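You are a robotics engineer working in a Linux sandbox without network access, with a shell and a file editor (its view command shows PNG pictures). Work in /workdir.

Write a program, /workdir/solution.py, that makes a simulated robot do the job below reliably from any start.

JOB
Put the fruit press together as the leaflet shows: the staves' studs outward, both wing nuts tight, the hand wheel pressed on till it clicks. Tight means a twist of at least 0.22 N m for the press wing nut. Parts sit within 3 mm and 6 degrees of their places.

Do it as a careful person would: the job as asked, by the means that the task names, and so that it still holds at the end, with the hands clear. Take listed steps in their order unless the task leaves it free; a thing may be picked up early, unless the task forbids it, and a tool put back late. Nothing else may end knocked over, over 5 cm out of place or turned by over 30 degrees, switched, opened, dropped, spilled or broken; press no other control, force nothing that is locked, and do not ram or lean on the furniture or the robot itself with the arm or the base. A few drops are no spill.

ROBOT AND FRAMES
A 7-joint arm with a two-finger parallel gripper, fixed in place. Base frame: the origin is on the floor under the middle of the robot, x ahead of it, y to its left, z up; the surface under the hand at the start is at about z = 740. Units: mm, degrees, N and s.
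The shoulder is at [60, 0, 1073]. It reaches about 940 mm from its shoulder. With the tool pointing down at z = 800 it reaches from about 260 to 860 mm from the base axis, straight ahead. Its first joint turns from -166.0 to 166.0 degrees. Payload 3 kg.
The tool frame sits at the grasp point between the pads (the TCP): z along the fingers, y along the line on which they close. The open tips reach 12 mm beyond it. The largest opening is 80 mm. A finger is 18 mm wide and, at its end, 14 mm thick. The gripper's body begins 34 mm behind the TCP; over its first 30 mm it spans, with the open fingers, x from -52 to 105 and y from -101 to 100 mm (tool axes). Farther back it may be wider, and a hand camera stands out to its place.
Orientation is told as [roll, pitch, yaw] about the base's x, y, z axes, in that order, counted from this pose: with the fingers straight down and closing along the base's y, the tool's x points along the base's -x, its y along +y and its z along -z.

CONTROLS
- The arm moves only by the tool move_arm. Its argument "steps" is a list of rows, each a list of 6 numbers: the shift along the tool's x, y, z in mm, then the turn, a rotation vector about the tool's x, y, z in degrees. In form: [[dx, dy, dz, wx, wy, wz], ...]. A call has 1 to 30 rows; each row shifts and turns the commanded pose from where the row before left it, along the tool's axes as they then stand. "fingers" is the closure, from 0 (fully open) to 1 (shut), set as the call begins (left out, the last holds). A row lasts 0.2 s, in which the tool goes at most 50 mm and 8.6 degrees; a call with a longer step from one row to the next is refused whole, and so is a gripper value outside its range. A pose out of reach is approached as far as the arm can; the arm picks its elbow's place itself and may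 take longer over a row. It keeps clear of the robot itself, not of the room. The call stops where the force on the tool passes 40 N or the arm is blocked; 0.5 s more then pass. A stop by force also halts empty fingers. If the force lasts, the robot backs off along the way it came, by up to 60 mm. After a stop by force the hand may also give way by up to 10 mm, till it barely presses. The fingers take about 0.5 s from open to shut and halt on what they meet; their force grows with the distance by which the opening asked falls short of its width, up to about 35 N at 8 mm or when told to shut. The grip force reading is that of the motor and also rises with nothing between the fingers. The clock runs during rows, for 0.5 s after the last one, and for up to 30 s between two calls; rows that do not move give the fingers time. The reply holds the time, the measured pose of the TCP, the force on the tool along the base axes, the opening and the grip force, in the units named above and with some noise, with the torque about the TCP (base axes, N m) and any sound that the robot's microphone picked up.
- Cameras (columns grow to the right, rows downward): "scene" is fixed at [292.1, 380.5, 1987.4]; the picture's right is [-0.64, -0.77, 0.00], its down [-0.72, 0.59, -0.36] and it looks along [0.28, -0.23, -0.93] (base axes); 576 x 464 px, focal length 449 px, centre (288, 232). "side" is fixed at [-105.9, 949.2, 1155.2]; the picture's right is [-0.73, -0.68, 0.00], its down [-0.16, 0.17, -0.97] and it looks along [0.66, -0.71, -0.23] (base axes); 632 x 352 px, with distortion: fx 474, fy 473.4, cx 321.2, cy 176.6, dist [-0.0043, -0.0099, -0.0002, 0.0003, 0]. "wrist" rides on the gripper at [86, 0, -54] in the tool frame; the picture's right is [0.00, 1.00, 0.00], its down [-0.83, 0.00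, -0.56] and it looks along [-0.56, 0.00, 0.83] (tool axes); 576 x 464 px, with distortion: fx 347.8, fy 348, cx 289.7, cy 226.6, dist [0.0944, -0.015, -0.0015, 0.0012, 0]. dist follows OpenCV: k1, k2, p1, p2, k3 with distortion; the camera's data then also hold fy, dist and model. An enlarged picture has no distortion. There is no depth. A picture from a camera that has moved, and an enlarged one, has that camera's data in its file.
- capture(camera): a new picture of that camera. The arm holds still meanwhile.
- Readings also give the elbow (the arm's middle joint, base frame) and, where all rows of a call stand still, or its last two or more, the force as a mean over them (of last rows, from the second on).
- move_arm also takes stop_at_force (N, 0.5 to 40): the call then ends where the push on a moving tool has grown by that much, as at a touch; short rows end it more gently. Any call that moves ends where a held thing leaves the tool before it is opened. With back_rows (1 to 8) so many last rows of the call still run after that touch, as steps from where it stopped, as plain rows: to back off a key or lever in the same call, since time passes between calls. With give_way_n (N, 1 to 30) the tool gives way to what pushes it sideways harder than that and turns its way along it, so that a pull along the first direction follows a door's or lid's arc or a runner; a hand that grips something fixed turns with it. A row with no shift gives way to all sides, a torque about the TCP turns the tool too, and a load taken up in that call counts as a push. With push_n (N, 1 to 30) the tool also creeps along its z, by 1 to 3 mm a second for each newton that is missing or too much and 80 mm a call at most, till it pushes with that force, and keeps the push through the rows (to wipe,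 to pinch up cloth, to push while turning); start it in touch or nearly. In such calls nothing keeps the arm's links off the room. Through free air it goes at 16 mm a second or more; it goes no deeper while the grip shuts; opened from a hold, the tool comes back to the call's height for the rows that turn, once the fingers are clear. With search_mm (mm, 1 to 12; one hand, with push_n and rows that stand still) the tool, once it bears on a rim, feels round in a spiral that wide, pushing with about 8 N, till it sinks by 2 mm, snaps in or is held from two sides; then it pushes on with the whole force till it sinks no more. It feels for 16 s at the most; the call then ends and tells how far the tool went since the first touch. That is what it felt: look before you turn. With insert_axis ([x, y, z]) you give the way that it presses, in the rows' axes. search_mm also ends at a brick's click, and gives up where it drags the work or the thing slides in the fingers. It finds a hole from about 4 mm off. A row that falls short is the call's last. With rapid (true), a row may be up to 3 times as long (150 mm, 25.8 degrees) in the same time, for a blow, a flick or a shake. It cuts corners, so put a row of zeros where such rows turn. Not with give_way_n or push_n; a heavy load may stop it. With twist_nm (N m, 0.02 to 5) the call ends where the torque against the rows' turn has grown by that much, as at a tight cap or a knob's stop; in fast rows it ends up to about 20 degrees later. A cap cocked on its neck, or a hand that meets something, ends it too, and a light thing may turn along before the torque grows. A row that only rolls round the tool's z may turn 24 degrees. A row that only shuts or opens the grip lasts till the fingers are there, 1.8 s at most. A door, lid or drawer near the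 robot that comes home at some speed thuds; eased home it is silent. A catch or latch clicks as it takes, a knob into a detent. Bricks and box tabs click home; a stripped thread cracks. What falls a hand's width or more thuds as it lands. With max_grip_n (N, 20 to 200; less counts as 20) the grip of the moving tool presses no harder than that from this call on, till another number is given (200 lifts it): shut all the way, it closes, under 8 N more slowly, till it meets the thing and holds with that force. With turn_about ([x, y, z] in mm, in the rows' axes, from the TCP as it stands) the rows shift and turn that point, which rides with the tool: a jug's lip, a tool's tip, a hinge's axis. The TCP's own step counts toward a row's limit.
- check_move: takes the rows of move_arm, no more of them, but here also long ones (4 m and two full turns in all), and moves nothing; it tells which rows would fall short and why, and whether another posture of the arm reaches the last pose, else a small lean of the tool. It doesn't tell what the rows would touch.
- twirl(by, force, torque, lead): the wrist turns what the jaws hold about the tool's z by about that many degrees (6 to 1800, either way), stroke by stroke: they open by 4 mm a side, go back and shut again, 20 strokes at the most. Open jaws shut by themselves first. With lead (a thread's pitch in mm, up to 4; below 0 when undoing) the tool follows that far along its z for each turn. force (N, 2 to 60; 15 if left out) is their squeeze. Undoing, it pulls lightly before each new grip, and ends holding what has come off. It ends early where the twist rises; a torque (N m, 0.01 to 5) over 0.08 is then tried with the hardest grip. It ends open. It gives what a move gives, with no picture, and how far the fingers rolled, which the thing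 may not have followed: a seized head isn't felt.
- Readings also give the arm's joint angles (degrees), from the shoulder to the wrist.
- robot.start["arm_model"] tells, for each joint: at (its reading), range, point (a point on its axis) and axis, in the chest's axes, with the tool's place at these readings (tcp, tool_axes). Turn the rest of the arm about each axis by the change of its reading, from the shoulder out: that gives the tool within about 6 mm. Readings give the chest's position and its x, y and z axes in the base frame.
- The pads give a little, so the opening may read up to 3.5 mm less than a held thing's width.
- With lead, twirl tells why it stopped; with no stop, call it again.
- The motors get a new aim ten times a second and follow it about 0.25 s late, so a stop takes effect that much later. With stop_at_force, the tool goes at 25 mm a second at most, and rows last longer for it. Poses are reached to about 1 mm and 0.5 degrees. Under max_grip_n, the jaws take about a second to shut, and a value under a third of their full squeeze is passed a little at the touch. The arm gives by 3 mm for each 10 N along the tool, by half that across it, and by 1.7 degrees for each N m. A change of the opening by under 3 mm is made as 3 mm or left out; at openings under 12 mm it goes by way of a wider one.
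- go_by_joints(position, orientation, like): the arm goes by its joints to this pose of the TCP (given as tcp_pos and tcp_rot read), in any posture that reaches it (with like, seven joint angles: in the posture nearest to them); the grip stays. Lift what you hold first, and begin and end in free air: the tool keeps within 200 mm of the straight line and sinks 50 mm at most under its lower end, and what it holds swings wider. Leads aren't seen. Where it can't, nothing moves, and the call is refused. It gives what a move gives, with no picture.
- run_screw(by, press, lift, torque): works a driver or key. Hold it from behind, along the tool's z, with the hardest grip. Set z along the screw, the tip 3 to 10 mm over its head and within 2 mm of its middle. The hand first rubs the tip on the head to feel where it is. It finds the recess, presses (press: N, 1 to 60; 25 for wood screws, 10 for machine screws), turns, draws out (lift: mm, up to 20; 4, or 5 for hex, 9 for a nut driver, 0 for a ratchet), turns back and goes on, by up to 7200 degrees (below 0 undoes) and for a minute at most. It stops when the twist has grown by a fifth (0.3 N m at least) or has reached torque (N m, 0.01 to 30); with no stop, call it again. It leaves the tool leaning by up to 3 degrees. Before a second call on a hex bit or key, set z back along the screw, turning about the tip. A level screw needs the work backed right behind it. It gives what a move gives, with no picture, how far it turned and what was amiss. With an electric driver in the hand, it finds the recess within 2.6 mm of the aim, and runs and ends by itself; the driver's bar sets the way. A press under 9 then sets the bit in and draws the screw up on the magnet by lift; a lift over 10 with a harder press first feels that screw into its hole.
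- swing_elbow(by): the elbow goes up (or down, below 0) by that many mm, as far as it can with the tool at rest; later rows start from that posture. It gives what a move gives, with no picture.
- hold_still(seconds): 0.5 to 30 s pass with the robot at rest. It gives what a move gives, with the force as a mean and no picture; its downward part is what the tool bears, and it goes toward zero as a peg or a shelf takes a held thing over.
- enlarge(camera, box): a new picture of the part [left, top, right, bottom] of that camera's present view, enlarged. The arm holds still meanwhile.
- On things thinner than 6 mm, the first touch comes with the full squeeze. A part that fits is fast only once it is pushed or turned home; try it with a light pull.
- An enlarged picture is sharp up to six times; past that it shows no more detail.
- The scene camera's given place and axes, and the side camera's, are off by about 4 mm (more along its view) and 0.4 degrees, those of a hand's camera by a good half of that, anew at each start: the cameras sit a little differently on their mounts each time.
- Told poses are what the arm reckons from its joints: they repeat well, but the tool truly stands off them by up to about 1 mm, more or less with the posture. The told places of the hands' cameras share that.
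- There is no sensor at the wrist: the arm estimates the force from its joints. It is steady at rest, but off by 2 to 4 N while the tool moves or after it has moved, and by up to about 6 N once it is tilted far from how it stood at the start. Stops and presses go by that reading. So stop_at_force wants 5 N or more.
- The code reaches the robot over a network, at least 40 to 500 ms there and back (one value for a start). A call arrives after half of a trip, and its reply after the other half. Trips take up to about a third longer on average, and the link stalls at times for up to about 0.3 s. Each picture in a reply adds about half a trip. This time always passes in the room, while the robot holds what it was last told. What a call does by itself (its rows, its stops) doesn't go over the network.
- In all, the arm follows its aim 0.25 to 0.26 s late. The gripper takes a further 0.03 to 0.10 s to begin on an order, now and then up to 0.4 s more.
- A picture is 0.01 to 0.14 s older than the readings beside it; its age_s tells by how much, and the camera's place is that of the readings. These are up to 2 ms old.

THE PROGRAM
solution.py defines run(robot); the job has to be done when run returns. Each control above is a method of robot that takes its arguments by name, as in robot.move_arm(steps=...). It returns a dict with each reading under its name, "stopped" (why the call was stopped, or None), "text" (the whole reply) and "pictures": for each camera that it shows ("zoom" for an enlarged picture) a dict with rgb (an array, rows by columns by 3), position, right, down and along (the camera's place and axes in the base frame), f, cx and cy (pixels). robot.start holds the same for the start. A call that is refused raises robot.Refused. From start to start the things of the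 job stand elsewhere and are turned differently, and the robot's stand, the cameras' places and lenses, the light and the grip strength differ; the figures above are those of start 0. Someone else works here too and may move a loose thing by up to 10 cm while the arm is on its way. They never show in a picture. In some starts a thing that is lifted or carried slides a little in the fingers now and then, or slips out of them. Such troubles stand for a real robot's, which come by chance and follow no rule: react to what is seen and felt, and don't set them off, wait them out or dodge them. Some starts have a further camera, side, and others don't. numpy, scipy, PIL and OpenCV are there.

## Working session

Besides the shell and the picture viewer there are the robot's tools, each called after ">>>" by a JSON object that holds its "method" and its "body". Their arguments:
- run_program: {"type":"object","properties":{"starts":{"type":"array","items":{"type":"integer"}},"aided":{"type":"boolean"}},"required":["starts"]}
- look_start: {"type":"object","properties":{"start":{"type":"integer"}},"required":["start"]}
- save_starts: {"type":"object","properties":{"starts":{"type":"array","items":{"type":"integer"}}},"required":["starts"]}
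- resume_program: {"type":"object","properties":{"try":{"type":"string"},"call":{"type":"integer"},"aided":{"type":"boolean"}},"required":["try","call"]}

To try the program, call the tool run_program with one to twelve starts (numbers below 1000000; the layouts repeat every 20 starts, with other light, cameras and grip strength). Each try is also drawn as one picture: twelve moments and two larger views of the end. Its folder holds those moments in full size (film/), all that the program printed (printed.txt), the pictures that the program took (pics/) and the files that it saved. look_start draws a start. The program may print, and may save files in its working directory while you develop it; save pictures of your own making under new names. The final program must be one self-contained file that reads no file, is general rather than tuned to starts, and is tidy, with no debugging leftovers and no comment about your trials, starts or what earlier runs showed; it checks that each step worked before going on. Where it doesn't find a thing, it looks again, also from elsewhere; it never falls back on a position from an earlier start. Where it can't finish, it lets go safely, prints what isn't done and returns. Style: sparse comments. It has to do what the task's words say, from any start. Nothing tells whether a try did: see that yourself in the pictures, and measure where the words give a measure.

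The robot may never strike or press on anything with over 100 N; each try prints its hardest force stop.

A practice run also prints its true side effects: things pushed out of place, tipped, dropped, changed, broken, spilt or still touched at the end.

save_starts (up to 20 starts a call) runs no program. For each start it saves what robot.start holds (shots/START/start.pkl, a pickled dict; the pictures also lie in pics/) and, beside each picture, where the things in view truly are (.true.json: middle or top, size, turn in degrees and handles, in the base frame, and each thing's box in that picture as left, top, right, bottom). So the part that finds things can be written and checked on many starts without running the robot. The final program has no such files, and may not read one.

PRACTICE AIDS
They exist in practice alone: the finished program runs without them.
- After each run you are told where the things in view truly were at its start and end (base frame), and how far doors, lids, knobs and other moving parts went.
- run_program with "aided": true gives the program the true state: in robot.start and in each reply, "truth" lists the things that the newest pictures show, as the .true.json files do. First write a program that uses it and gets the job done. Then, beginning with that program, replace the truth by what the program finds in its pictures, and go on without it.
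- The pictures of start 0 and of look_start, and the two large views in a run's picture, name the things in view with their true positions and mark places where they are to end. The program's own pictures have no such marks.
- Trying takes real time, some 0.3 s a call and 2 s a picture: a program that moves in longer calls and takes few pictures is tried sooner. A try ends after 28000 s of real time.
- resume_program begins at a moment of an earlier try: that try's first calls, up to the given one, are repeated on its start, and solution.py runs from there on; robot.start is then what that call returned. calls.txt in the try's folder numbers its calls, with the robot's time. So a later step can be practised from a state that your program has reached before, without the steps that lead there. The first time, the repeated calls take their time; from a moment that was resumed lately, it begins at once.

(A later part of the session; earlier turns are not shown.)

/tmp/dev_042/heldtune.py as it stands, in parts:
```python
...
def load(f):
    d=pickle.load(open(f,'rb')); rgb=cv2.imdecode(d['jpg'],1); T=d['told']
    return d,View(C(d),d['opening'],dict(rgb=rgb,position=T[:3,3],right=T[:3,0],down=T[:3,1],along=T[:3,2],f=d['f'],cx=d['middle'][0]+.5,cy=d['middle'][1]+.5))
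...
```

```bash
cd /workdir; cat /tmp/dev_042/p7_job.py
```

```text
# ---------------------------------------------------------------- looking and handling

TABLE, ABOVE = 740.0, 45.0


class Worker:
    def __init__(self, robot):
        self.robot, self.arm, self.camera = robot, Arm(robot), Camera(robot.start)
        self.world = World(TABLE)
        self.planner = Planner(self.world, self.arm)
        self.held = self.in_hand = self.move = None
        self.upset = True

    @property
    def base(self):
        return self.world.all(press)[0].T

    def picture(self, points=None):
        """A view of the wrist camera, enlarged round the points if there are any."""
        plain = self.camera.plain
        if points is not None:
            plain.told = self.arm.pose @ self.camera.mount
            uv = plain.project(points)[0]
            half = plain.size / 2 * np.clip((np.ptp(uv, axis=0) + 50) / plain.size, 0.25, 1).max()
            middle = np.clip((uv.min(0) + uv.max(0)) / 2, half, plain.size - half)
        if points is None or half[0] > 0.42 * plain.size[0]:
            reply = self.robot.capture(camera="wrist")
        else:
            reply = self.robot.enlarge(camera="wrist", box=[int(v) for v in (*(middle - half), *(middle + half))])
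        return View(self.camera, self.arm.opening, reply["pictures"].get("zoom") or reply["pictures"]["wrist"])

    def go(self, T, q, opening=None):
        arm = self.arm
        riders = finger_points(arm.opening, opening or arm.opening)[::3]
        if self.held:
            riders = np.vstack([riders, apply(self.in_hand, self.held.shape.sparse)])
        relief = Relief(self.world, self.held)
        way = self.planner.route(arm.pose, arm.q, T, q, riders, relief) or self.planner.route(arm.pose, arm.q, T, q, riders, relief, 0.4)
        if not way:
            raise Blocked("there is no free way")
        up, across, q_top, down = way
        followed = arm.kin.track(arm.q, up + across)
        by_rows = followed is not None and arm.kin.strays(followed[-1], q_top) < 7
        arm.stopped = False
        there = arm.through(up + across if by_rows else up) and by_rows and arm.kin.strays(arm.q, q_top) < 12
        if not (there or arm.stopped or arm.travel(down[0], q_top) or arm.stopped):
            say("REFUSED jump") #dev
            arm.through(across[np.argmin([gap(arm.pose, P)[0] for P in across]):])
        if not arm.stopped and (len(down) > 1 or opening is not None):
            path = [P for A, B in zip([arm.pose, *down[1:]], down[1:] or [T]) for P in line(A, B, 20 if B[2, 3] < T[2, 3] + 40 else 49)]
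            arm.follow(path + [T] * max(0, 2 - len(path)), opening)
        if arm.stopped or gap(arm.pose, T)[0] > 8:
            say("MET", arm.pose[:3, 3], T[:3, 3], arm.q, q_top) #dev
            arm.shift(Z * 30, 10)
            raise Blocked("the arm didn't get there")

    def sweep(self, azimuth, height, turned):
        """Views of the whole table, from a near and a far row."""
        views, kin = [], self.arm.kin
        stations = [(a, 380, 520, 0) for a in (-42, -14, 14, 42)] + [(a, 650, 690, 180) for a in (36, 12, -12, -36)]
        if self.arm.pose[2, 3] < TABLE + 330:
            self.arm.through(self.planner.rise(self.arm.pose, self.arm.q, TABLE + 380)[0][1:])
        for angle, radius, seen, spin in stations:
            out, foot = toward(azimuth + angle + turned), kin.shoulder * (1, 1, 0) + Z * TABLE
            tools = [aimed(foot + out * (radius - draw) + Z * height, foot + out * seen, heading(out) + spin) @ inv(self.camera.mount)
                     for draw in range(0, 200, 20)]
            q, ok = kin.posture(tools)
            if ok.any() and self.arm.jump(tools[ok.argmax()], q[ok.argmax()]):
                views.append(self.picture())
        return views

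    def survey(self):
        """Finds the press and everything round it."""
        world, camera, views = self.world, self.camera, []
        ahead = np.array([*self.arm.pose[:2, 3], TABLE])
        score, T = search(PRESS, UPRIGHT, [camera.plain], ahead, 550, 1)[0]
        for azimuth in np.array((0, 60, -60)) + heading((T[:3, 3] if score > 0.3 else ahead) - self.arm.kin.shoulder):
            views = self.sweep(azimuth, 490, 0)
            camera.table = table_shade([v.rgb for v in views])
            score, T = search(PRESS, UPRIGHT, views, self.arm.kin.shoulder * (1, 1, 0) + toward(azimuth) * 600 + Z * TABLE, 450, 1)[0]
            if score > 0.45:
                break
        else:
            raise Trouble("the press wasn't found")
        base = Thing(press, fit(PRESS, T, views, (20, 20, 0.05, 0.05, 0.05, 10), (9, 7, 5, 4, 3, 2, 1.5, 1, 1), calibrate=True)[0])
        world.things.append(base)
        for kind in (leaflet, basket):
            world.seek_backdrop(kind, views + [Camera(self.robot.start, "scene").plain])
        for kind in [rack] + LOOSE:
            world.seek(kind, views, apply(base.T, X * -70), 700)
        say("survey", score, azimuth, [(t.kind.name, round(getattr(t, "q", 0), 2)) for t in world.things]) #dev
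        close = []
        for side in (90, 180, 270):
            with contextlib.suppress(Blocked):
                self.go(*self.planner.viewpoint(base, 300, camera.mount, unit(toward(azimuth + side) + 1.2 * Z)))
                close.append(self.picture(apply(base.T, PRESS.hull.corners)))
        base.T, quality = fit(PRESS, base.T, views + close, (5, 5, 0.05, 0.05, 0.05, 2), (3, 2, 1.5, 1, 0.7), world.screens(base.centre, base), calibrate=True)
        say("press", quality, base.T[:3, 3], rotvec(base.T[:3, :3]), camera.error[:3, 3], rotvec(camera.error[:3, :3])) #dev
        for thing in world.things[1:]:
            if thing.kind not in (leaflet, basket):
                thing.T = fit(thing.shape, thing.T, views, thing.kind.doubt, (3, 1.5, 1), world.screens(thing.centre, thing))[0]
                world.settle(thing, thing.centre + Z)

    def glances(self, thing, turned=0):
        """Views of a thing's place from above and from two sides; yields them as they grow."""
        views, facing = [], heading(thing.centre) + turned
        for side in (Z, toward(facing + 120) + 2 * Z, toward(facing - 120) + 2 * Z):
            with contextlib.suppress(Blocked):
                self.go(*self.planner.viewpoint(thing, 340, self.camera.mount, side, [view.eye for view in views]))
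                views.append(self.picture())
                if len(views) > 1:
                    yield views

    def search_all(self):
        """Looks over the table again for whatever is missing, and then on the press and the rack."""
        world = self.world
        for height, turned in ((470, 6), (430, -8), (500, 14)):
            if any(map(world.missing, LOOSE)):
                views = self.sweep(heading(self.base[:3, 3] - self.arm.kin.shoulder), height, turned)
                for kind in LOOSE:
                    world.seek(kind, views, apply(self.base, X * -70), 700)
            for place in world.all(press) + world.all(rack):
                if any(map(world.missing, LOOSE)):
                    for views in list(self.glances(place, 10 * turned))[-1:]:
                        for kind in LOOSE:
                            world.seek(kind, views, place.centre, 220, fallen=True)

    def take_stock(self):
        """Forgets the loose things that are no longer where they were, and looks for them."""
        world, views = self.world, self.sweep(heading(self.base[:3, 3] - self.arm.kin.shoulder), 490, 0)
        for thing in world.loose():
            T, quality = fit(thing.shape, thing.T, views, thing.kind.doubt, (6, 3, 1.5, 1), world.screens(thing.centre, thing))
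            say("stock", thing.kind.name, "%.2f" % quality, apply(T, thing.shape.centre) - thing.centre) #dev
            thing.known = False
            if quality < thing.kind.least:
                world.things.remove(thing)
        self.search_all()
        self.upset = True

    def find_again(self, thing):
        """Forgets a thing that isn't where it was and looks for it, first nearby."""
        say("LOST", thing.kind.name, thing.centre) #dev
        world, views, self.upset = self.world, [], True
        world.things.remove(thing)
        world.ghosts.append(thing.centre)
        for views in self.glances(thing):
            if world.seek(thing.kind, views, thing.centre, 220, 0.5):
                return
        if not (views and world.seek(thing.kind, views, thing.centre, 200, 0.4, fallen=True)):
            self.search_all()

    def inspect(self, thing):
        """A good look at a thing from above; tells whether it is there."""
        side = unit((self.arm.kin.shoulder - thing.centre) * (1, 1, 0))
        if thing.kind is stave:
            side = thing.T[:3, 1] * np.sign(side @ thing.T[:3, 1])
        side = Z + 0.7 * side * (thing.centre[2] > TABLE + 45)
        self.go(*self.planner.viewpoint(thing, 170 + 1.3 * thing.shape.radius, self.camera.mount, side, self.world.poor_eyes[-3:]))
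        if self.world.refit(thing, self.picture(apply(thing.T, thing.shape.hull.corners))):
            return True
        self.find_again(thing)
        return False

    def lower(self, level, slow, force=7.0):
        """Straight down to a level, the last millimetres by feel; returns how far above it the tool stopped."""
        arm = self.arm
        if arm.pose[2, 3] > level + slow + 5:
            arm.shift(Z * (level + slow - arm.pose[2, 3]), 30)
        arm.shift(Z * (level - arm.pose[2, 3]), 2.5, stop_at_force=force)
        say("lower", arm.pose[2, 3] - level, arm.force, bool(arm.reply["stopped"])) #dev
        return arm.pose[2, 3] - level

    def take(self, thing, move):
        """Grips a thing; tells whether it is held as planned."""
        arm, grip, before = self.arm, move.grip, thing.rest
        thing.failed.append(move.tool)
        self.go(moved(move.tool, Z * ABOVE), move.q, grip.opening)
        if not self.world.refit(thing, self.picture(apply(thing.T, thing.shape.hull.corners))):
            self.find_again(thing)
            return False
        check(thing) #dev
        tool = self.planner.retake(thing, move, before)
        if tool is None:
            say("replan") #dev
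            return False
        arm.through([moved(tool, Z * ABOVE), moved(tool, Z * 20)], step=15)
        arm.shift((tool - arm.pose)[:3, 3], 3, stop_at_force=7)
        say("down", (arm.pose - tool)[:3, 3], arm.force, bool(arm.reply["stopped"])) #dev
        if arm.pose[2, 3] < tool[2, 3] + 2.5:
            arm.grip(0)
            say("gripped", arm.opening, grip.width, arm.reply["gripper_force"], arm.force) #dev
            if max(0.7, grip.width - 4) < arm.opening < grip.width + 1.5:
                seen = inv(arm.pose) @ thing.T
                spot = apply(grip.G, Z * 5)
                turned = pose(R=align(seen[:3, :3] @ grip.G[:3, 1], Y) @ seen[:3, :3])
                self.in_hand = moved(turned, apply(seen, spot) * (1, 0, 1) - apply(turned, spot))
                self.held, self.move, arm.width = thing, move, arm.opening
                thing.placed, thing.views, thing.failed = False, [], []
                return True
            arm.grip(max(grip.opening, arm.opening + 6))
        thing.known = False
        arm.shift(Z * ABOVE)
        return False

    def recover(self):
        """Looks for the part that has slipped out of the fingers."""
        thing, self.held = self.held, None
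        say("SLIP", thing.kind.name, self.arm.pose[:3, 3]) #dev
        thing.T, thing.known = self.arm.pose @ self.in_hand, False
        thing.T = moved(thing.T, Z * (20 - Relief(self.world, thing).above(thing.centre, 20)))
        self.find_again(thing)

    def see_held(self, view):
        """Measures how the part sits in the fingers; it is taken to have slid or swung only if that matches clearly better."""
        thing, before = self.held, view.tool @ self.in_hand
        trials = [(before, roll, (2, 0.5, 2, 1.5, 0.1, 1.5), 0.04) for roll in thing.kind.rolls]
        trials += [(moved(before, Z * -drop), UPRIGHT, (3, 0.5, 3, 1.5, 0.5, 1.5), 0) for drop in (0, 4.5, 9)]
        trials += [(about(view.tool[:3, 3], rot(view.tool[:3, 1] * angle)) @ before, UPRIGHT, (3, 0.5, 3, 1.5, 5, 1.5), -0.07) for angle in (0, 5, -5)]
        found = []
        for start, roll, doubt, trust in trials:
            T, quality = fit(thing.shape, start @ roll, [view], doubt, (5, 3, 1.5, 0.8, 0.5), frame=view.tool)
            found.append((quality + trust, T @ inv(roll)))
        quality, T = max(found, key=lambda f: f[0])
        d = inv(view.tool) @ T @ inv(self.in_hand) #dev
        say("in hand", thing.kind.name, "%.2f" % quality, d[:3, 3], rotvec(d[:3, :3]), "".join("%3.0f" % (100 * f[0]) for f in found)) #dev
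        keep(self, thing, view, before) #dev
        if quality > 0.25:
            self.in_hand = inv(view.tool) @ T
        thing.T = view.tool @ self.in_hand
        check(thing) #dev

    def let_go(self):
        thing, self.held = self.held, None
        thing.T = self.arm.pose @ self.in_hand
        self.arm.grip(self.move.grip.opening)
        self.arm.shift(Z * ABOVE, step=20)

    def carry(self, thing, move, height):
        """Takes a thing and brings it to a height over its goal."""
        say("MOVE", thing.kind.name, thing.centre, "cost %.1f" % move.cost, "w", move.grip.width, "G", move.grip.G[:3, 3], move.grip.G[:3, 2], "z", move.tool[:3, 2], "->", move.goal[:3, 3], move.goal[:3, 2]) #dev
        if not self.take(thing, move):
            return False
        self.arm.through([moved(self.arm.pose, Z * 2), moved(self.arm.pose, Z * 25)], step=15)
        self.go(moved(move.goal @ move.grip.G, Z * height), move.goal_q)
        return True

    def set_down(self, goal):
        """Sets the held part on the table, from just over its place."""
        thing = self.held
        self.see_held(self.picture(apply(self.arm.pose @ self.in_hand, thing.shape.hull.corners)))
        tool = goal @ inv(self.in_hand)
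        self.arm.through([moved(tool, Z * 20), moved(tool, Z * 4)], step=20)
        self.lower(tool[2, 3] - 2, 6, 5)
        self.let_go()
        thing.known, thing.trail = angle_between(thing.T[:3, 2], Z) < 5, []
        thing.doubt = thing.kind.doubt if thing.T[2, 2] > 0.85 else ANYHOW
        if thing.T[2, 2] > 0.85:
            thing.T = flat(*thing.T[:2, 3], TABLE, heading(thing.T[:, 0]))

    def put_away(self):
        """Frees the hand of what it holds, at a clear place."""
        arm, grip = self.arm, Grip(inv(self.in_hand), self.move.grip.width, 0, False, True)
        self.held.T = arm.pose @ self.in_hand
        say("PUT AWAY", self.held.kind.name) #dev
        move = self.planner.relay(self.held, [Move(grip, arm.pose, arm.q, 0)])
        if not move:
            raise Blocked(f"there is no place for the {self.held.kind.name}")
        self.go(moved(move.goal @ grip.G, Z * 20), move.goal_q)
        self.set_down(move.goal)

    def empty_hand(self):
        if self.arm.width:
            try:
                self.put_away()
            except Blocked:
                thing = self.held
< truncated lines 277-305 >
...     """Does one thing that makes one of the things easier to take; tells whether there was anything to try."""
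        planner = self.planner
        for thing in things:
            if not thing.known and not self.inspect(thing):
                return True
            if move := planner.relay(thing, planner.lifts(thing), places):
                if self.carry(thing, move, 20):
                    self.set_down(move.goal)
                return True
        for thing in things if depth else ():
            if self.free_up(planner.hindrances(thing, lambda t: planner.relay(t, planner.lifts(t))), None, depth - 1):
                return True
        for thing in things:
            lure = planner.lure(thing)
            move = planner.drag(thing, lure)
            if not move and depth and self.free_up(planner.hindrances(thing, lambda t: planner.drag(t, lure)), None, depth - 1):
                return True
            if move := move or len(thing.trail) < 12 and planner.drag(thing, lure, -50):
                self.drag(thing, move)
                return True
        return False

    def fetch(self, kind, goals, height):
        """Gets a loose part of a kind into a grip that can set it at one of the goals and holds it over that, unless something is lost meanwhile."""
        planner = self.planner
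        for _ in range(16):
            if self.upset:
                return False
            if all(t.placed for t in self.world.all(kind)):
                self.search_all()
            loose = sorted((t for t in self.world.all(kind) if not t.placed), key=planner.effort)
            if not loose:
                raise Blocked(f"a {kind.name} wasn't found")
            thing = loose[0]
            if not thing.known and not self.inspect(thing):
                continue
            if thing.views: check(thing) #dev
            if move := planner.bring(thing, [m for m in planner.lifts(thing) if m.grip.final], goals, hover=height):
                if self.carry(thing, move, height):
                    return True
            elif not self.free_up(loose, goals):
                break
        raise Blocked(f"no {kind.name} could be taken")


# ---------------------------------------------------------------- the job

HOVER, TIGHT = 10.0, 0.75
OFFSETS = [np.zeros(3), np.zeros(3), X, -X, Y, -Y]


class Job(Worker):
    def aim_at(self, goal, reference, engage):
        """The tool pose that puts the held part at the goal, from one picture of both."""
        low = apply(moved(goal, Z * engage), self.held.shape.hull.corners * (1, 1, 0.3))
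        view = self.picture(np.vstack([low, apply(reference.T, reference.shape.hull.corners)]) if self.held.kind is stave else None)
        self.see_held(view)
        others = self.world.screens(reference.centre, reference)
        T, quality = fit(reference.shape, reference.T, [view], (1, 1, 0.5, 0.05, 0.05, 0.3), (2, 1, 0.6, 0.4), others, frame=pose(goal[:3, 3]))
        seen = T @ inv(reference.T) @ goal if quality > 0.2 else goal
        say("target", reference.kind.name, "%.2f" % quality, seen[:3, 3] - goal[:3, 3], rotvec(seen[:3, :3] @ goal[:3, :3].T)) #dev
        return seen @ inv(self.in_hand)

    def insert(self, goal, engage, reference):
        """Lowers the held part onto its place, which it enters engage mm before it is home."""
        arm, thing = self.arm, self.held
        for offset in OFFSETS:
            tool = moved(self.aim_at(goal, reference, engage), offset)
            if Relief(self.world, thing).gaps(tool[None], BODY_POINTS, 1.5)[0, 0] < 1:
                break
            tool = moved(tool, Dev.off) #dev
            arm.home_in(moved(tool, Z * (engage + 5)), self.in_hand[:3, 3])
            level, enough = tool[2, 3], np.clip(engage / 2 - 1, 3, 8)
            if self.lower(level - 1, engage + 15, 8) > 2.5 and abs(arm.pose[2, 3] - level - engage) > 3:
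                self.lower(level - 1, engage + 15, 14)
            if enough < arm.pose[2, 3] - level < engage + 6 and thing.kind is not nut:
                start = arm.pose #dev
                arm.follow([arm.pose] * 2, push_n=10, search_mm=2.5, insert_axis=(-arm.pose[2, :3]).tolist())
                say("searched", (arm.pose - start)[:3, 3], gap(arm.pose, start)[1], arm.force) #dev
                if arm.pose[2, 3] - level < engage - 2:
                    self.lower(level - 1, engage + 15, 10)
            if arm.pose[2, 3] - level < enough:
                say("IN", thing.kind.name, (arm.pose @ self.in_hand - goal)[:3, 3]) #dev
                return
            arm.through([moved(tool, Z * (engage + HOVER))], step=10)
        raise Blocked(f"the {thing.kind.name} doesn't go in")

    def seated(self, thing, goal):
        """Looks whether a part that was let go sits at its place."""
        thing.T, others = goal, self.world.screens(goal[:3, 3], thing)
        views, corners = [], apply(goal, thing.shape.hull.corners)
        outside = heading(goal[:3, 1] if thing.kind is stave else self.arm.kin.shoulder - thing.centre)
        for side in (None, 50, -50):
            if side:
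                self.go(*self.planner.viewpoint(thing, 260, self.camera.mount, toward(outside + side) + Z))
            views.append(self.picture(corners))
            T, quality = fit(thing.shape, goal, views, (1.5, 1.5, 5, 3, 3, 4), (7, 4, 2, 1, 0.7), others)
            off = norm((apply(T, thing.shape.centre) - thing.centre) / (4, 4, 3)), angle_between(T[:3, 2], Z)
            say("seated", thing.kind.name, "%.2f" % quality, apply(T, thing.shape.centre) - thing.centre, off[1], stud_sign(T, views, others) if thing.kind is stave else "") #dev
            if quality > 0.25 and off[0] < 1 and off[1] < 4 and (thing.kind is not stave or stud_sign(T, views, others) > 0.15):
                check(thing) #dev
                return True
        thing.T, thing.known, thing.doubt, self.upset = T, False, ANYHOW, True
        return False

    def plain_fit(self, goal, engage, reference):
        self.insert(goal, engage, reference)
        self.let_go()
        return goal

    def off_centre(self, thing):
        """How far a part has to move to be at its place, as seen from above; infinite if it isn't seen there."""
        base = self.world.all(press)[0]
        self.go(*self.planner.viewpoint(thing, 280, self.camera.mount))
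        view = self.picture(apply(base.T, PRESS.hull.corners))
        (seen, quality), (under, _) = (fit(t.shape, t.T, [view], (2, 2, 0.3, 0.1, 0.1, 1), (5, 3, 2, 1, 0.6), self.world.screens(t.centre, t))
                                       for t in (thing, base))
        say("centre", "%.2f %.2f" % (quality, _), (under @ inv(base.T) @ thing.T - seen)[:3, 3]) #dev
        return (under @ inv(base.T) @ thing.T - seen)[:3, 3] * (1, 1, 0) if quality > 0.33 else np.full(3, np.inf)

    def centred_fit(self, goal, engage, reference):
        """Sets a part on that has play, and shifts it till it is in the middle."""
        arm, thing = self.arm, self.held
        self.insert(goal, engage, reference)
        tool = arm.pose
        for _ in range(4):
            self.let_go()
            thing.T = goal
            miss = self.off_centre(thing)
            if not 1.6 < norm(miss) < 6:
                break
            self.go(moved(tool, Z * ABOVE), self.move.goal_q, self.move.grip.opening)
            arm.through([moved(tool, Z * 20), tool], step=10)
            arm.grip(0)
            self.held, tool = thing, moved(tool, 0.85 * miss)
            arm.through([tool], step=1)
        else:
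            self.let_go()
        return goal

    def screw_fit(self, goal, engage, reference):
        """Starts a nut by its wing tips and then tightens it."""
        arm, thing = self.arm, self.held
        back = arm.q[6] + 100
        goal = goal @ turn(Z * back)
        arm.roll(-back)
        self.insert(goal, engage, reference)
        start, axis = arm.pose, apply(arm.pose @ self.in_hand, Z * 6)
        arm.follow([pose(Z * -k / 20) @ about(axis, rot(Z * -8 * k)) @ start for k in range(1, 26)])
        self.held = None
        arm.grip(54)
        tight = self.tighten(np.array([*axis[:2], self.base[2, 3] + NUT_SEAT + 27]))
        goal = flat(*goal[:2, 3], self.base[2, 3] + NUT_SEAT, heading(arm.pose[:, 0]) + 45)
        arm.roll(-20)
        arm.shift(Z * ABOVE, step=20)
        if not tight and self.seated(thing, goal):
            raise Trouble("a wing nut doesn't get tight")
        return goal

    def tighten(self, over):
        """Drives a nut's wings round with the fingers' edges, half a turn a stroke; tells whether the twist has risen."""
        arm = self.arm
        centre = pose(over, rot(Z * (heading(arm.pose[:, 1]) - 90 + 148)) @ DOWN)
        for _ in range(18):
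            arm.grip(54)
            arm.through([centre @ turn(Z * arm.rolled(centre))], step=5)
            arm.roll(-102 - arm.rolled(centre))
            arm.grip(24)
            twist = 0
            log = [] #dev
            for _ in range(20):
                if arm.rolled(centre) > 99 or gap(arm.pose, centre)[0] > 6:
                    break
                arm.roll(min(102 - arm.rolled(centre), 10 if twist > 0.3 else 34))
                twist = abs(arm.reply["wrist_torque"][2])
                log.append(twist) #dev
                if twist > TIGHT: say("stroke TIGHT", np.array(log) * 10, arm.force) #dev
                if twist > TIGHT:
                    return True
            say("stroke", np.array(log) * 10, arm.force) #dev
        return False

    def click_fit(self, goal, engage, reference):
        arm = self.arm
        arm.heard.clear()
        self.insert(goal, engage, reference)
        for force, step in ((24, 1.2), (34, 1.2), (39, 1.2), (39, 4)):
            level = arm.pose[2, 3] #dev
            arm.shift(Z * -35, step, stop_at_force=force)
            say("push", arm.pose[2, 3] - level, arm.force, arm.heard) #dev
            if any(word in line for line in arm.heard for word in ("snap", "click")):
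                self.let_go()
                return moved(goal, Z * -1.3)
        self.let_go()
        raise Trouble("the hand wheel doesn't click")

    def install(self, name, kind, place, yaws, engage, reference, fix):
        """Fetches a part, fixes it at a place on the press and looks whether it sits there."""
        if self.fetch(kind, [self.base @ place @ turn(Z * yaw) for yaw in yaws], engage + HOVER):
            thing = self.held
            if self.seated(thing, fix(self.move.goal, engage, self.world.all(reference)[0])):
                thing.placed = name
                checkpoint(self) #dev

    def steps(self):
        """The leaflet's steps that are not done, in their order."""
        plain, round_about = self.plain_fit, range(0, 360, 15)
        steps = [("stave ring", ring, pose(Z * RING_SEAT), range(0, 360, 45), 10.4, press, plain)]
        steps += [(f"stave {k}", stave, flat(0, 0, STAVE_SEAT, angle - 90) @ pose(Y * SLOT_RADIUS), [0], 18, ring, plain)
                  for k, angle in enumerate((22.5, -22.5, 67.5, -67.5, 112.5, -112.5, 157.5, -157.5), 1)]
        steps += [("hoop", hoop, pose(Z * HOOP_SEAT), (0, 180), 22.5, press, self.centred_fit)]
        steps += [(f"sleeve {k}", sleeve, pose((*post, SLEEVE_SEAT)), round_about, POST_TOP - SLEEVE_SEAT, press, plain) for k, post in enumerate(POSTS, 1)]
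        steps += [("yoke", yoke, pose(Z * YOKE_SEAT), (90, 270), POST_TOP - YOKE_SEAT - 27, press, plain)]
        steps += [(f"wing nut {k}", nut, pose((*post, POST_TOP - 8)), round_about, 8, yoke, self.screw_fit) for k, post in enumerate(POSTS, 1)]
        steps += [("hand wheel", wheel, pose(Z * WHEEL_SEAT), range(0, 360, 90), 18, yoke, self.click_fit)]
        return [step for step in steps if step[0] not in [t.placed for t in self.world.things]]

    def awkward(self):
        """The loose parts that lie on the press, or that will be hard to take when their turn comes."""
        world, built, gone = self.world, [], []
        found = [t for t in world.loose() if (np.abs(apply(inv(self.base), t.centre) - Z * 150) < (90, 125, 122)).all()]
        for kind, steps in itertools.groupby(self.steps(), lambda step: step[1]) if not found else ():
            parts = [Thing(kind, self.base @ place @ turn(Z * yaws[0])) for _, _, place, yaws, *_ in steps]
            loose = [t for t in world.loose() if t.kind is kind]
            for thing in loose:
                with world.supposing([t for t in gone + loose if t is not thing], built + parts * (kind is stave)):
                    found += [thing] * (bool(thing.trail) or len(self.planner.lifts(thing)) < 4)
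            built, gone = built + parts, gone + loose
        return sorted(found, key=self.planner.effort)

    def review(self):
        """The hoop lies loose on the studs, so it is looked at once more before the yoke covers it."""
        for thing in self.world.all(hoop):
            if thing.placed and norm(self.off_centre(thing)) > 2.4:
                thing.placed, thing.known, thing.doubt, self.upset = False, False, ANYHOW, True

    def assemble(self):
        """Does the steps; at first, and after any mishap, it brings forward whatever the growing press would put out of reach."""
        tries, in_doubt = collections.Counter(), False
        while steps := self.steps():
            name = steps[0][0]
            try:
                self.empty_hand()
                if in_doubt:
                    in_doubt = False
                    self.take_stock()
                if name == "yoke" and not self.upset:
                    self.review()
                self.upset = self.upset and tries[name, True] < 40 and self.free_up(self.awkward())
                tries[name, self.upset] += 1
                if tries[name, False] > 14:
                    raise Trouble(f"the {name} doesn't get into its place")
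                if not self.upset:
                    say("STEP", name) #dev
                    self.install(*steps[0])
            except (Slip, Blocked) as trouble:
                say("BLOCKED", trouble) #dev
                print(f"Trying again: {trouble}.")
                in_doubt = isinstance(trouble, Blocked)
                tries[trouble.args] += 1
                if tries[trouble.args] > (6 if in_doubt else 40):
                    raise

    def leave(self):
        """Lets go of whatever is held and lifts the hand clear."""
        arm = self.arm
        with contextlib.suppress(Trouble):
            if arm.width:
                self.empty_hand()
        arm.through(self.planner.rise(arm.pose, arm.q, max(arm.pose[2, 3] + 70, TABLE + 250))[0][1:])


def run(robot):
    job = Job(robot)
    Dev.job = job #dev
    try:
        job.survey()
        job.assemble()
        print("The press is put together.")
    except (Trouble, robot.Refused) as trouble:
        say("TROUBLE", trouble) #dev
        print(f"Stopped because {trouble}. Not done: {', '.join(step[0] for step in job.steps())}.")
    job.leave()
```

```bash
cd /workdir; ls runs/042_start34 runs/042_start34/pics | head -30; ls shots 2>/dev/null | head -30; python3 - <<'E'
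import json,glob
for f in glob.glob('/workdir/shots/14/**/*.true.json',recursive=True)[:1]:
    d=json.load(open(f))
    for t in (d if isinstance(d,list) else d['things']):
        if 'stave' in t['name'] or 'rack' in t['name']: print({k:v for k,v in t.items() if k not in('box','handles')})
E
```

```text
runs/042_start34:
calls.txt
ck184.pkl
ck201.pkl
ck238.pkl
ck274.pkl
ck308.pkl
ck359.pkl
ck395.pkl
ck484.pkl
film
film.png
log.txt
pics
printed.txt
solution.py

runs/042_start34/pics:
000_scene.json
000_scene.png
000_side.json
000_side.png
000_wrist.json
000_wrist.png
002_wrist.json
002_wrist.png
005_wrist.json
005_wrist.png
007_wrist.json
007_wrist.png
0
1
10
11
12
13
14
15
16
17
18
19
2
3
4
5
6
7
8
9
{'name': 'stave ring', 'centre': [376.0, -140.0, 751.0], 'size': [142.0, 142.0, 22.0], 'yaw': -18.0, 'tilt': 0, 'foot_top_z': [740.0, 762.0]}
{'name': 'basket stave', 'centre': [432.0, 309.0, 746.0], 'size': [36.0, 14.0, 100.0], 'yaw': 57.0, 'tilt': 86, 'foot_top_z': [735.0, 756.0]}
{'name': 'basket stave', 'centre': [681.0, 278.0, 766.0], 'size': [36.0, 14.0, 100.0], 'yaw': -21.0, 'tilt': 94, 'foot_top_z': [748.0, 784.0]}
{'name': 'basket stave', 'centre': [473.0, 452.0, 746.0], 'size': [36.0, 14.0, 100.0], 'yaw': -66.0, 'tilt': 86, 'foot_top_z': [735.0, 756.0]}
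{'name': 'basket stave', 'centre': [532.0, -20.0, 746.0], 'size': [36.0, 14.0, 100.0], 'yaw': 4.0, 'tilt': 86, 'foot_top_z': [735.0, 756.0]}
{'name': 'basket stave', 'centre': [816.0, 437.0, 746.0], 'size': [36.0, 14.0, 100.0], 'yaw': 31.0, 'tilt': 86, 'foot_top_z': [735.0, 756.0]}
{'name': 'basket stave', 'centre': [610.0, 439.0, 799.0], 'size': [36.0, 14.0, 100.0], 'yaw': 0.0, 'tilt': 0, 'foot_top_z': [749.0, 849.0]}
{'name': 'basket stave', 'centre': [441.0, 73.0, 746.0], 'size': [36.0, 14.0, 100.0], 'yaw': -14.0, 'tilt': 86, 'foot_top_z': [735.0, 756.0]}
{'name': 'basket stave', 'centre': [530.0, 110.0, 746.0], 'size': [36.0, 14.0, 100.0], 'yaw': 151.0, 'tilt': 86, 'foot_top_z': [735.0, 756.0]}
```

```bash
cd /workdir; python3 - <<'E'
import json,glob
for f in glob.glob('/workdir/shots/14/**/*.true.json',recursive=True)[:1]:
    d=json.load(open(f))
    for t in (d if isinstance(d,list) else d['things']):
        if 'stave' not in t['name']: print({k:v for k,v in t.items() if k not in('box','handles')})
E
ls runs/040*/pics | tail -20; cat dev/pp2.py; ls runs | tail -16
```

```text
{'name': 'basket hoop', 'centre': [768.0, -144.0, 749.0], 'size': [143.0, 192.0, 18.0], 'yaw': 149.0, 'tilt': 0, 'foot_top_z': [740.0, 758.0]}
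{'name': 'press yoke', 'centre': [896.0, 170.0, 789.0], 'size': [252.0, 98.0, 99.0], 'yaw': -105.0, 'tilt': 0, 'foot_top_z': [740.0, 839.0]}
{'name': 'post sleeve', 'centre': [715.0, 435.0, 810.0], 'size': [22.0, 22.0, 125.0], 'yaw': -90.0, 'tilt': 0, 'foot_top_z': [748.0, 873.0]}
{'name': 'post sleeve', 'centre': [715.0, 335.0, 810.0], 'size': [22.0, 22.0, 125.0], 'yaw': -90.0, 'tilt': 0, 'foot_top_z': [748.0, 873.0]}
{'name': 'press wing nut', 'centre': [620.0, -156.0, 749.0], 'size': [44.0, 18.0, 25.0], 'yaw': -116.0, 'tilt': 90, 'foot_top_z': [740.0, 758.0]}
{'name': 'press wing nut', 'centre': [467.0, -286.0, 749.0], 'size': [44.0, 18.0, 25.0], 'yaw': 5.0, 'tilt': 90, 'foot_top_z': [740.0, 758.0]}
{'name': 'hand wheel', 'centre': [702.0, -383.0, 755.0], 'size': [90.0, 90.0, 30.0], 'yaw': 86.0, 'tilt': 0, 'foot_top_z': [740.0, 770.0]}
042_scene.json
042_scene.png
043_wrist.json
043_wrist.png
046_scene.json
046_scene.png
047_wrist.json
047_wrist.png
050_scene.json
050_scene.png
051_wrist.json
051_wrist.png
054_scene.json
054_scene.png
055_wrist.json
055_wrist.png
058_scene.json
058_scene.png
059_wrist.json
059_wrist.png
import sys; sys.path.insert(0,'/workdir/dev')
from lib import *
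ims=[]
for a in sys.argv[2:]:
    run,ids=a.split(':'); P=run_pics(run)
    for i in ids.split(','):
        im=cv2.resize(P[int(i)-1]['rgb'],None,fx=float(sys.argv[1]),fy=float(sys.argv[1]),interpolation=cv2.INTER_AREA); im=cv2.resize(im,(int(576*float(sys.argv[1])),int(464*float(sys.argv[1]))))
        cv2.putText(im,run[-7:]+' '+i,(3,14),0,0.5,(255,255,0),1); ims.append(im)
n=int(1300//ims[0].shape[1])
while len(ims)%n: ims.append(ims[0]*0)
cv2.imwrite('/tmp/a.png',np.vstack([np.hstack(ims[i:i+n]) for i in range(0,len(ims),n)])[...,::-1])
041_start27
041_start28
041_start29
042_start21
042_start34
043_start34
044_start34
045_start34
046_start34
047_start34
048_start34
049_start34
050_start34
051_start34
052_start34
053_start34
```

```bash
cd /workdir; ls -d runs/040*; python3 - <<'E'
import cv2,glob,numpy as np
d=glob.glob('/workdir/runs/042_start34')[0]
fs=sorted(glob.glob(d+'/pics/*wrist.png'))
print(len(fs))
a=[cv2.imread(f) for f in fs[1:9]]
a=[cv2.resize(x,(432,348)) for x in a]
cv2.imwrite('/tmp/a.png',np.vstack([np.hstack(a[:3]),np.hstack(a[3:6])]))
E
```

```text
runs/040_start14
88
```

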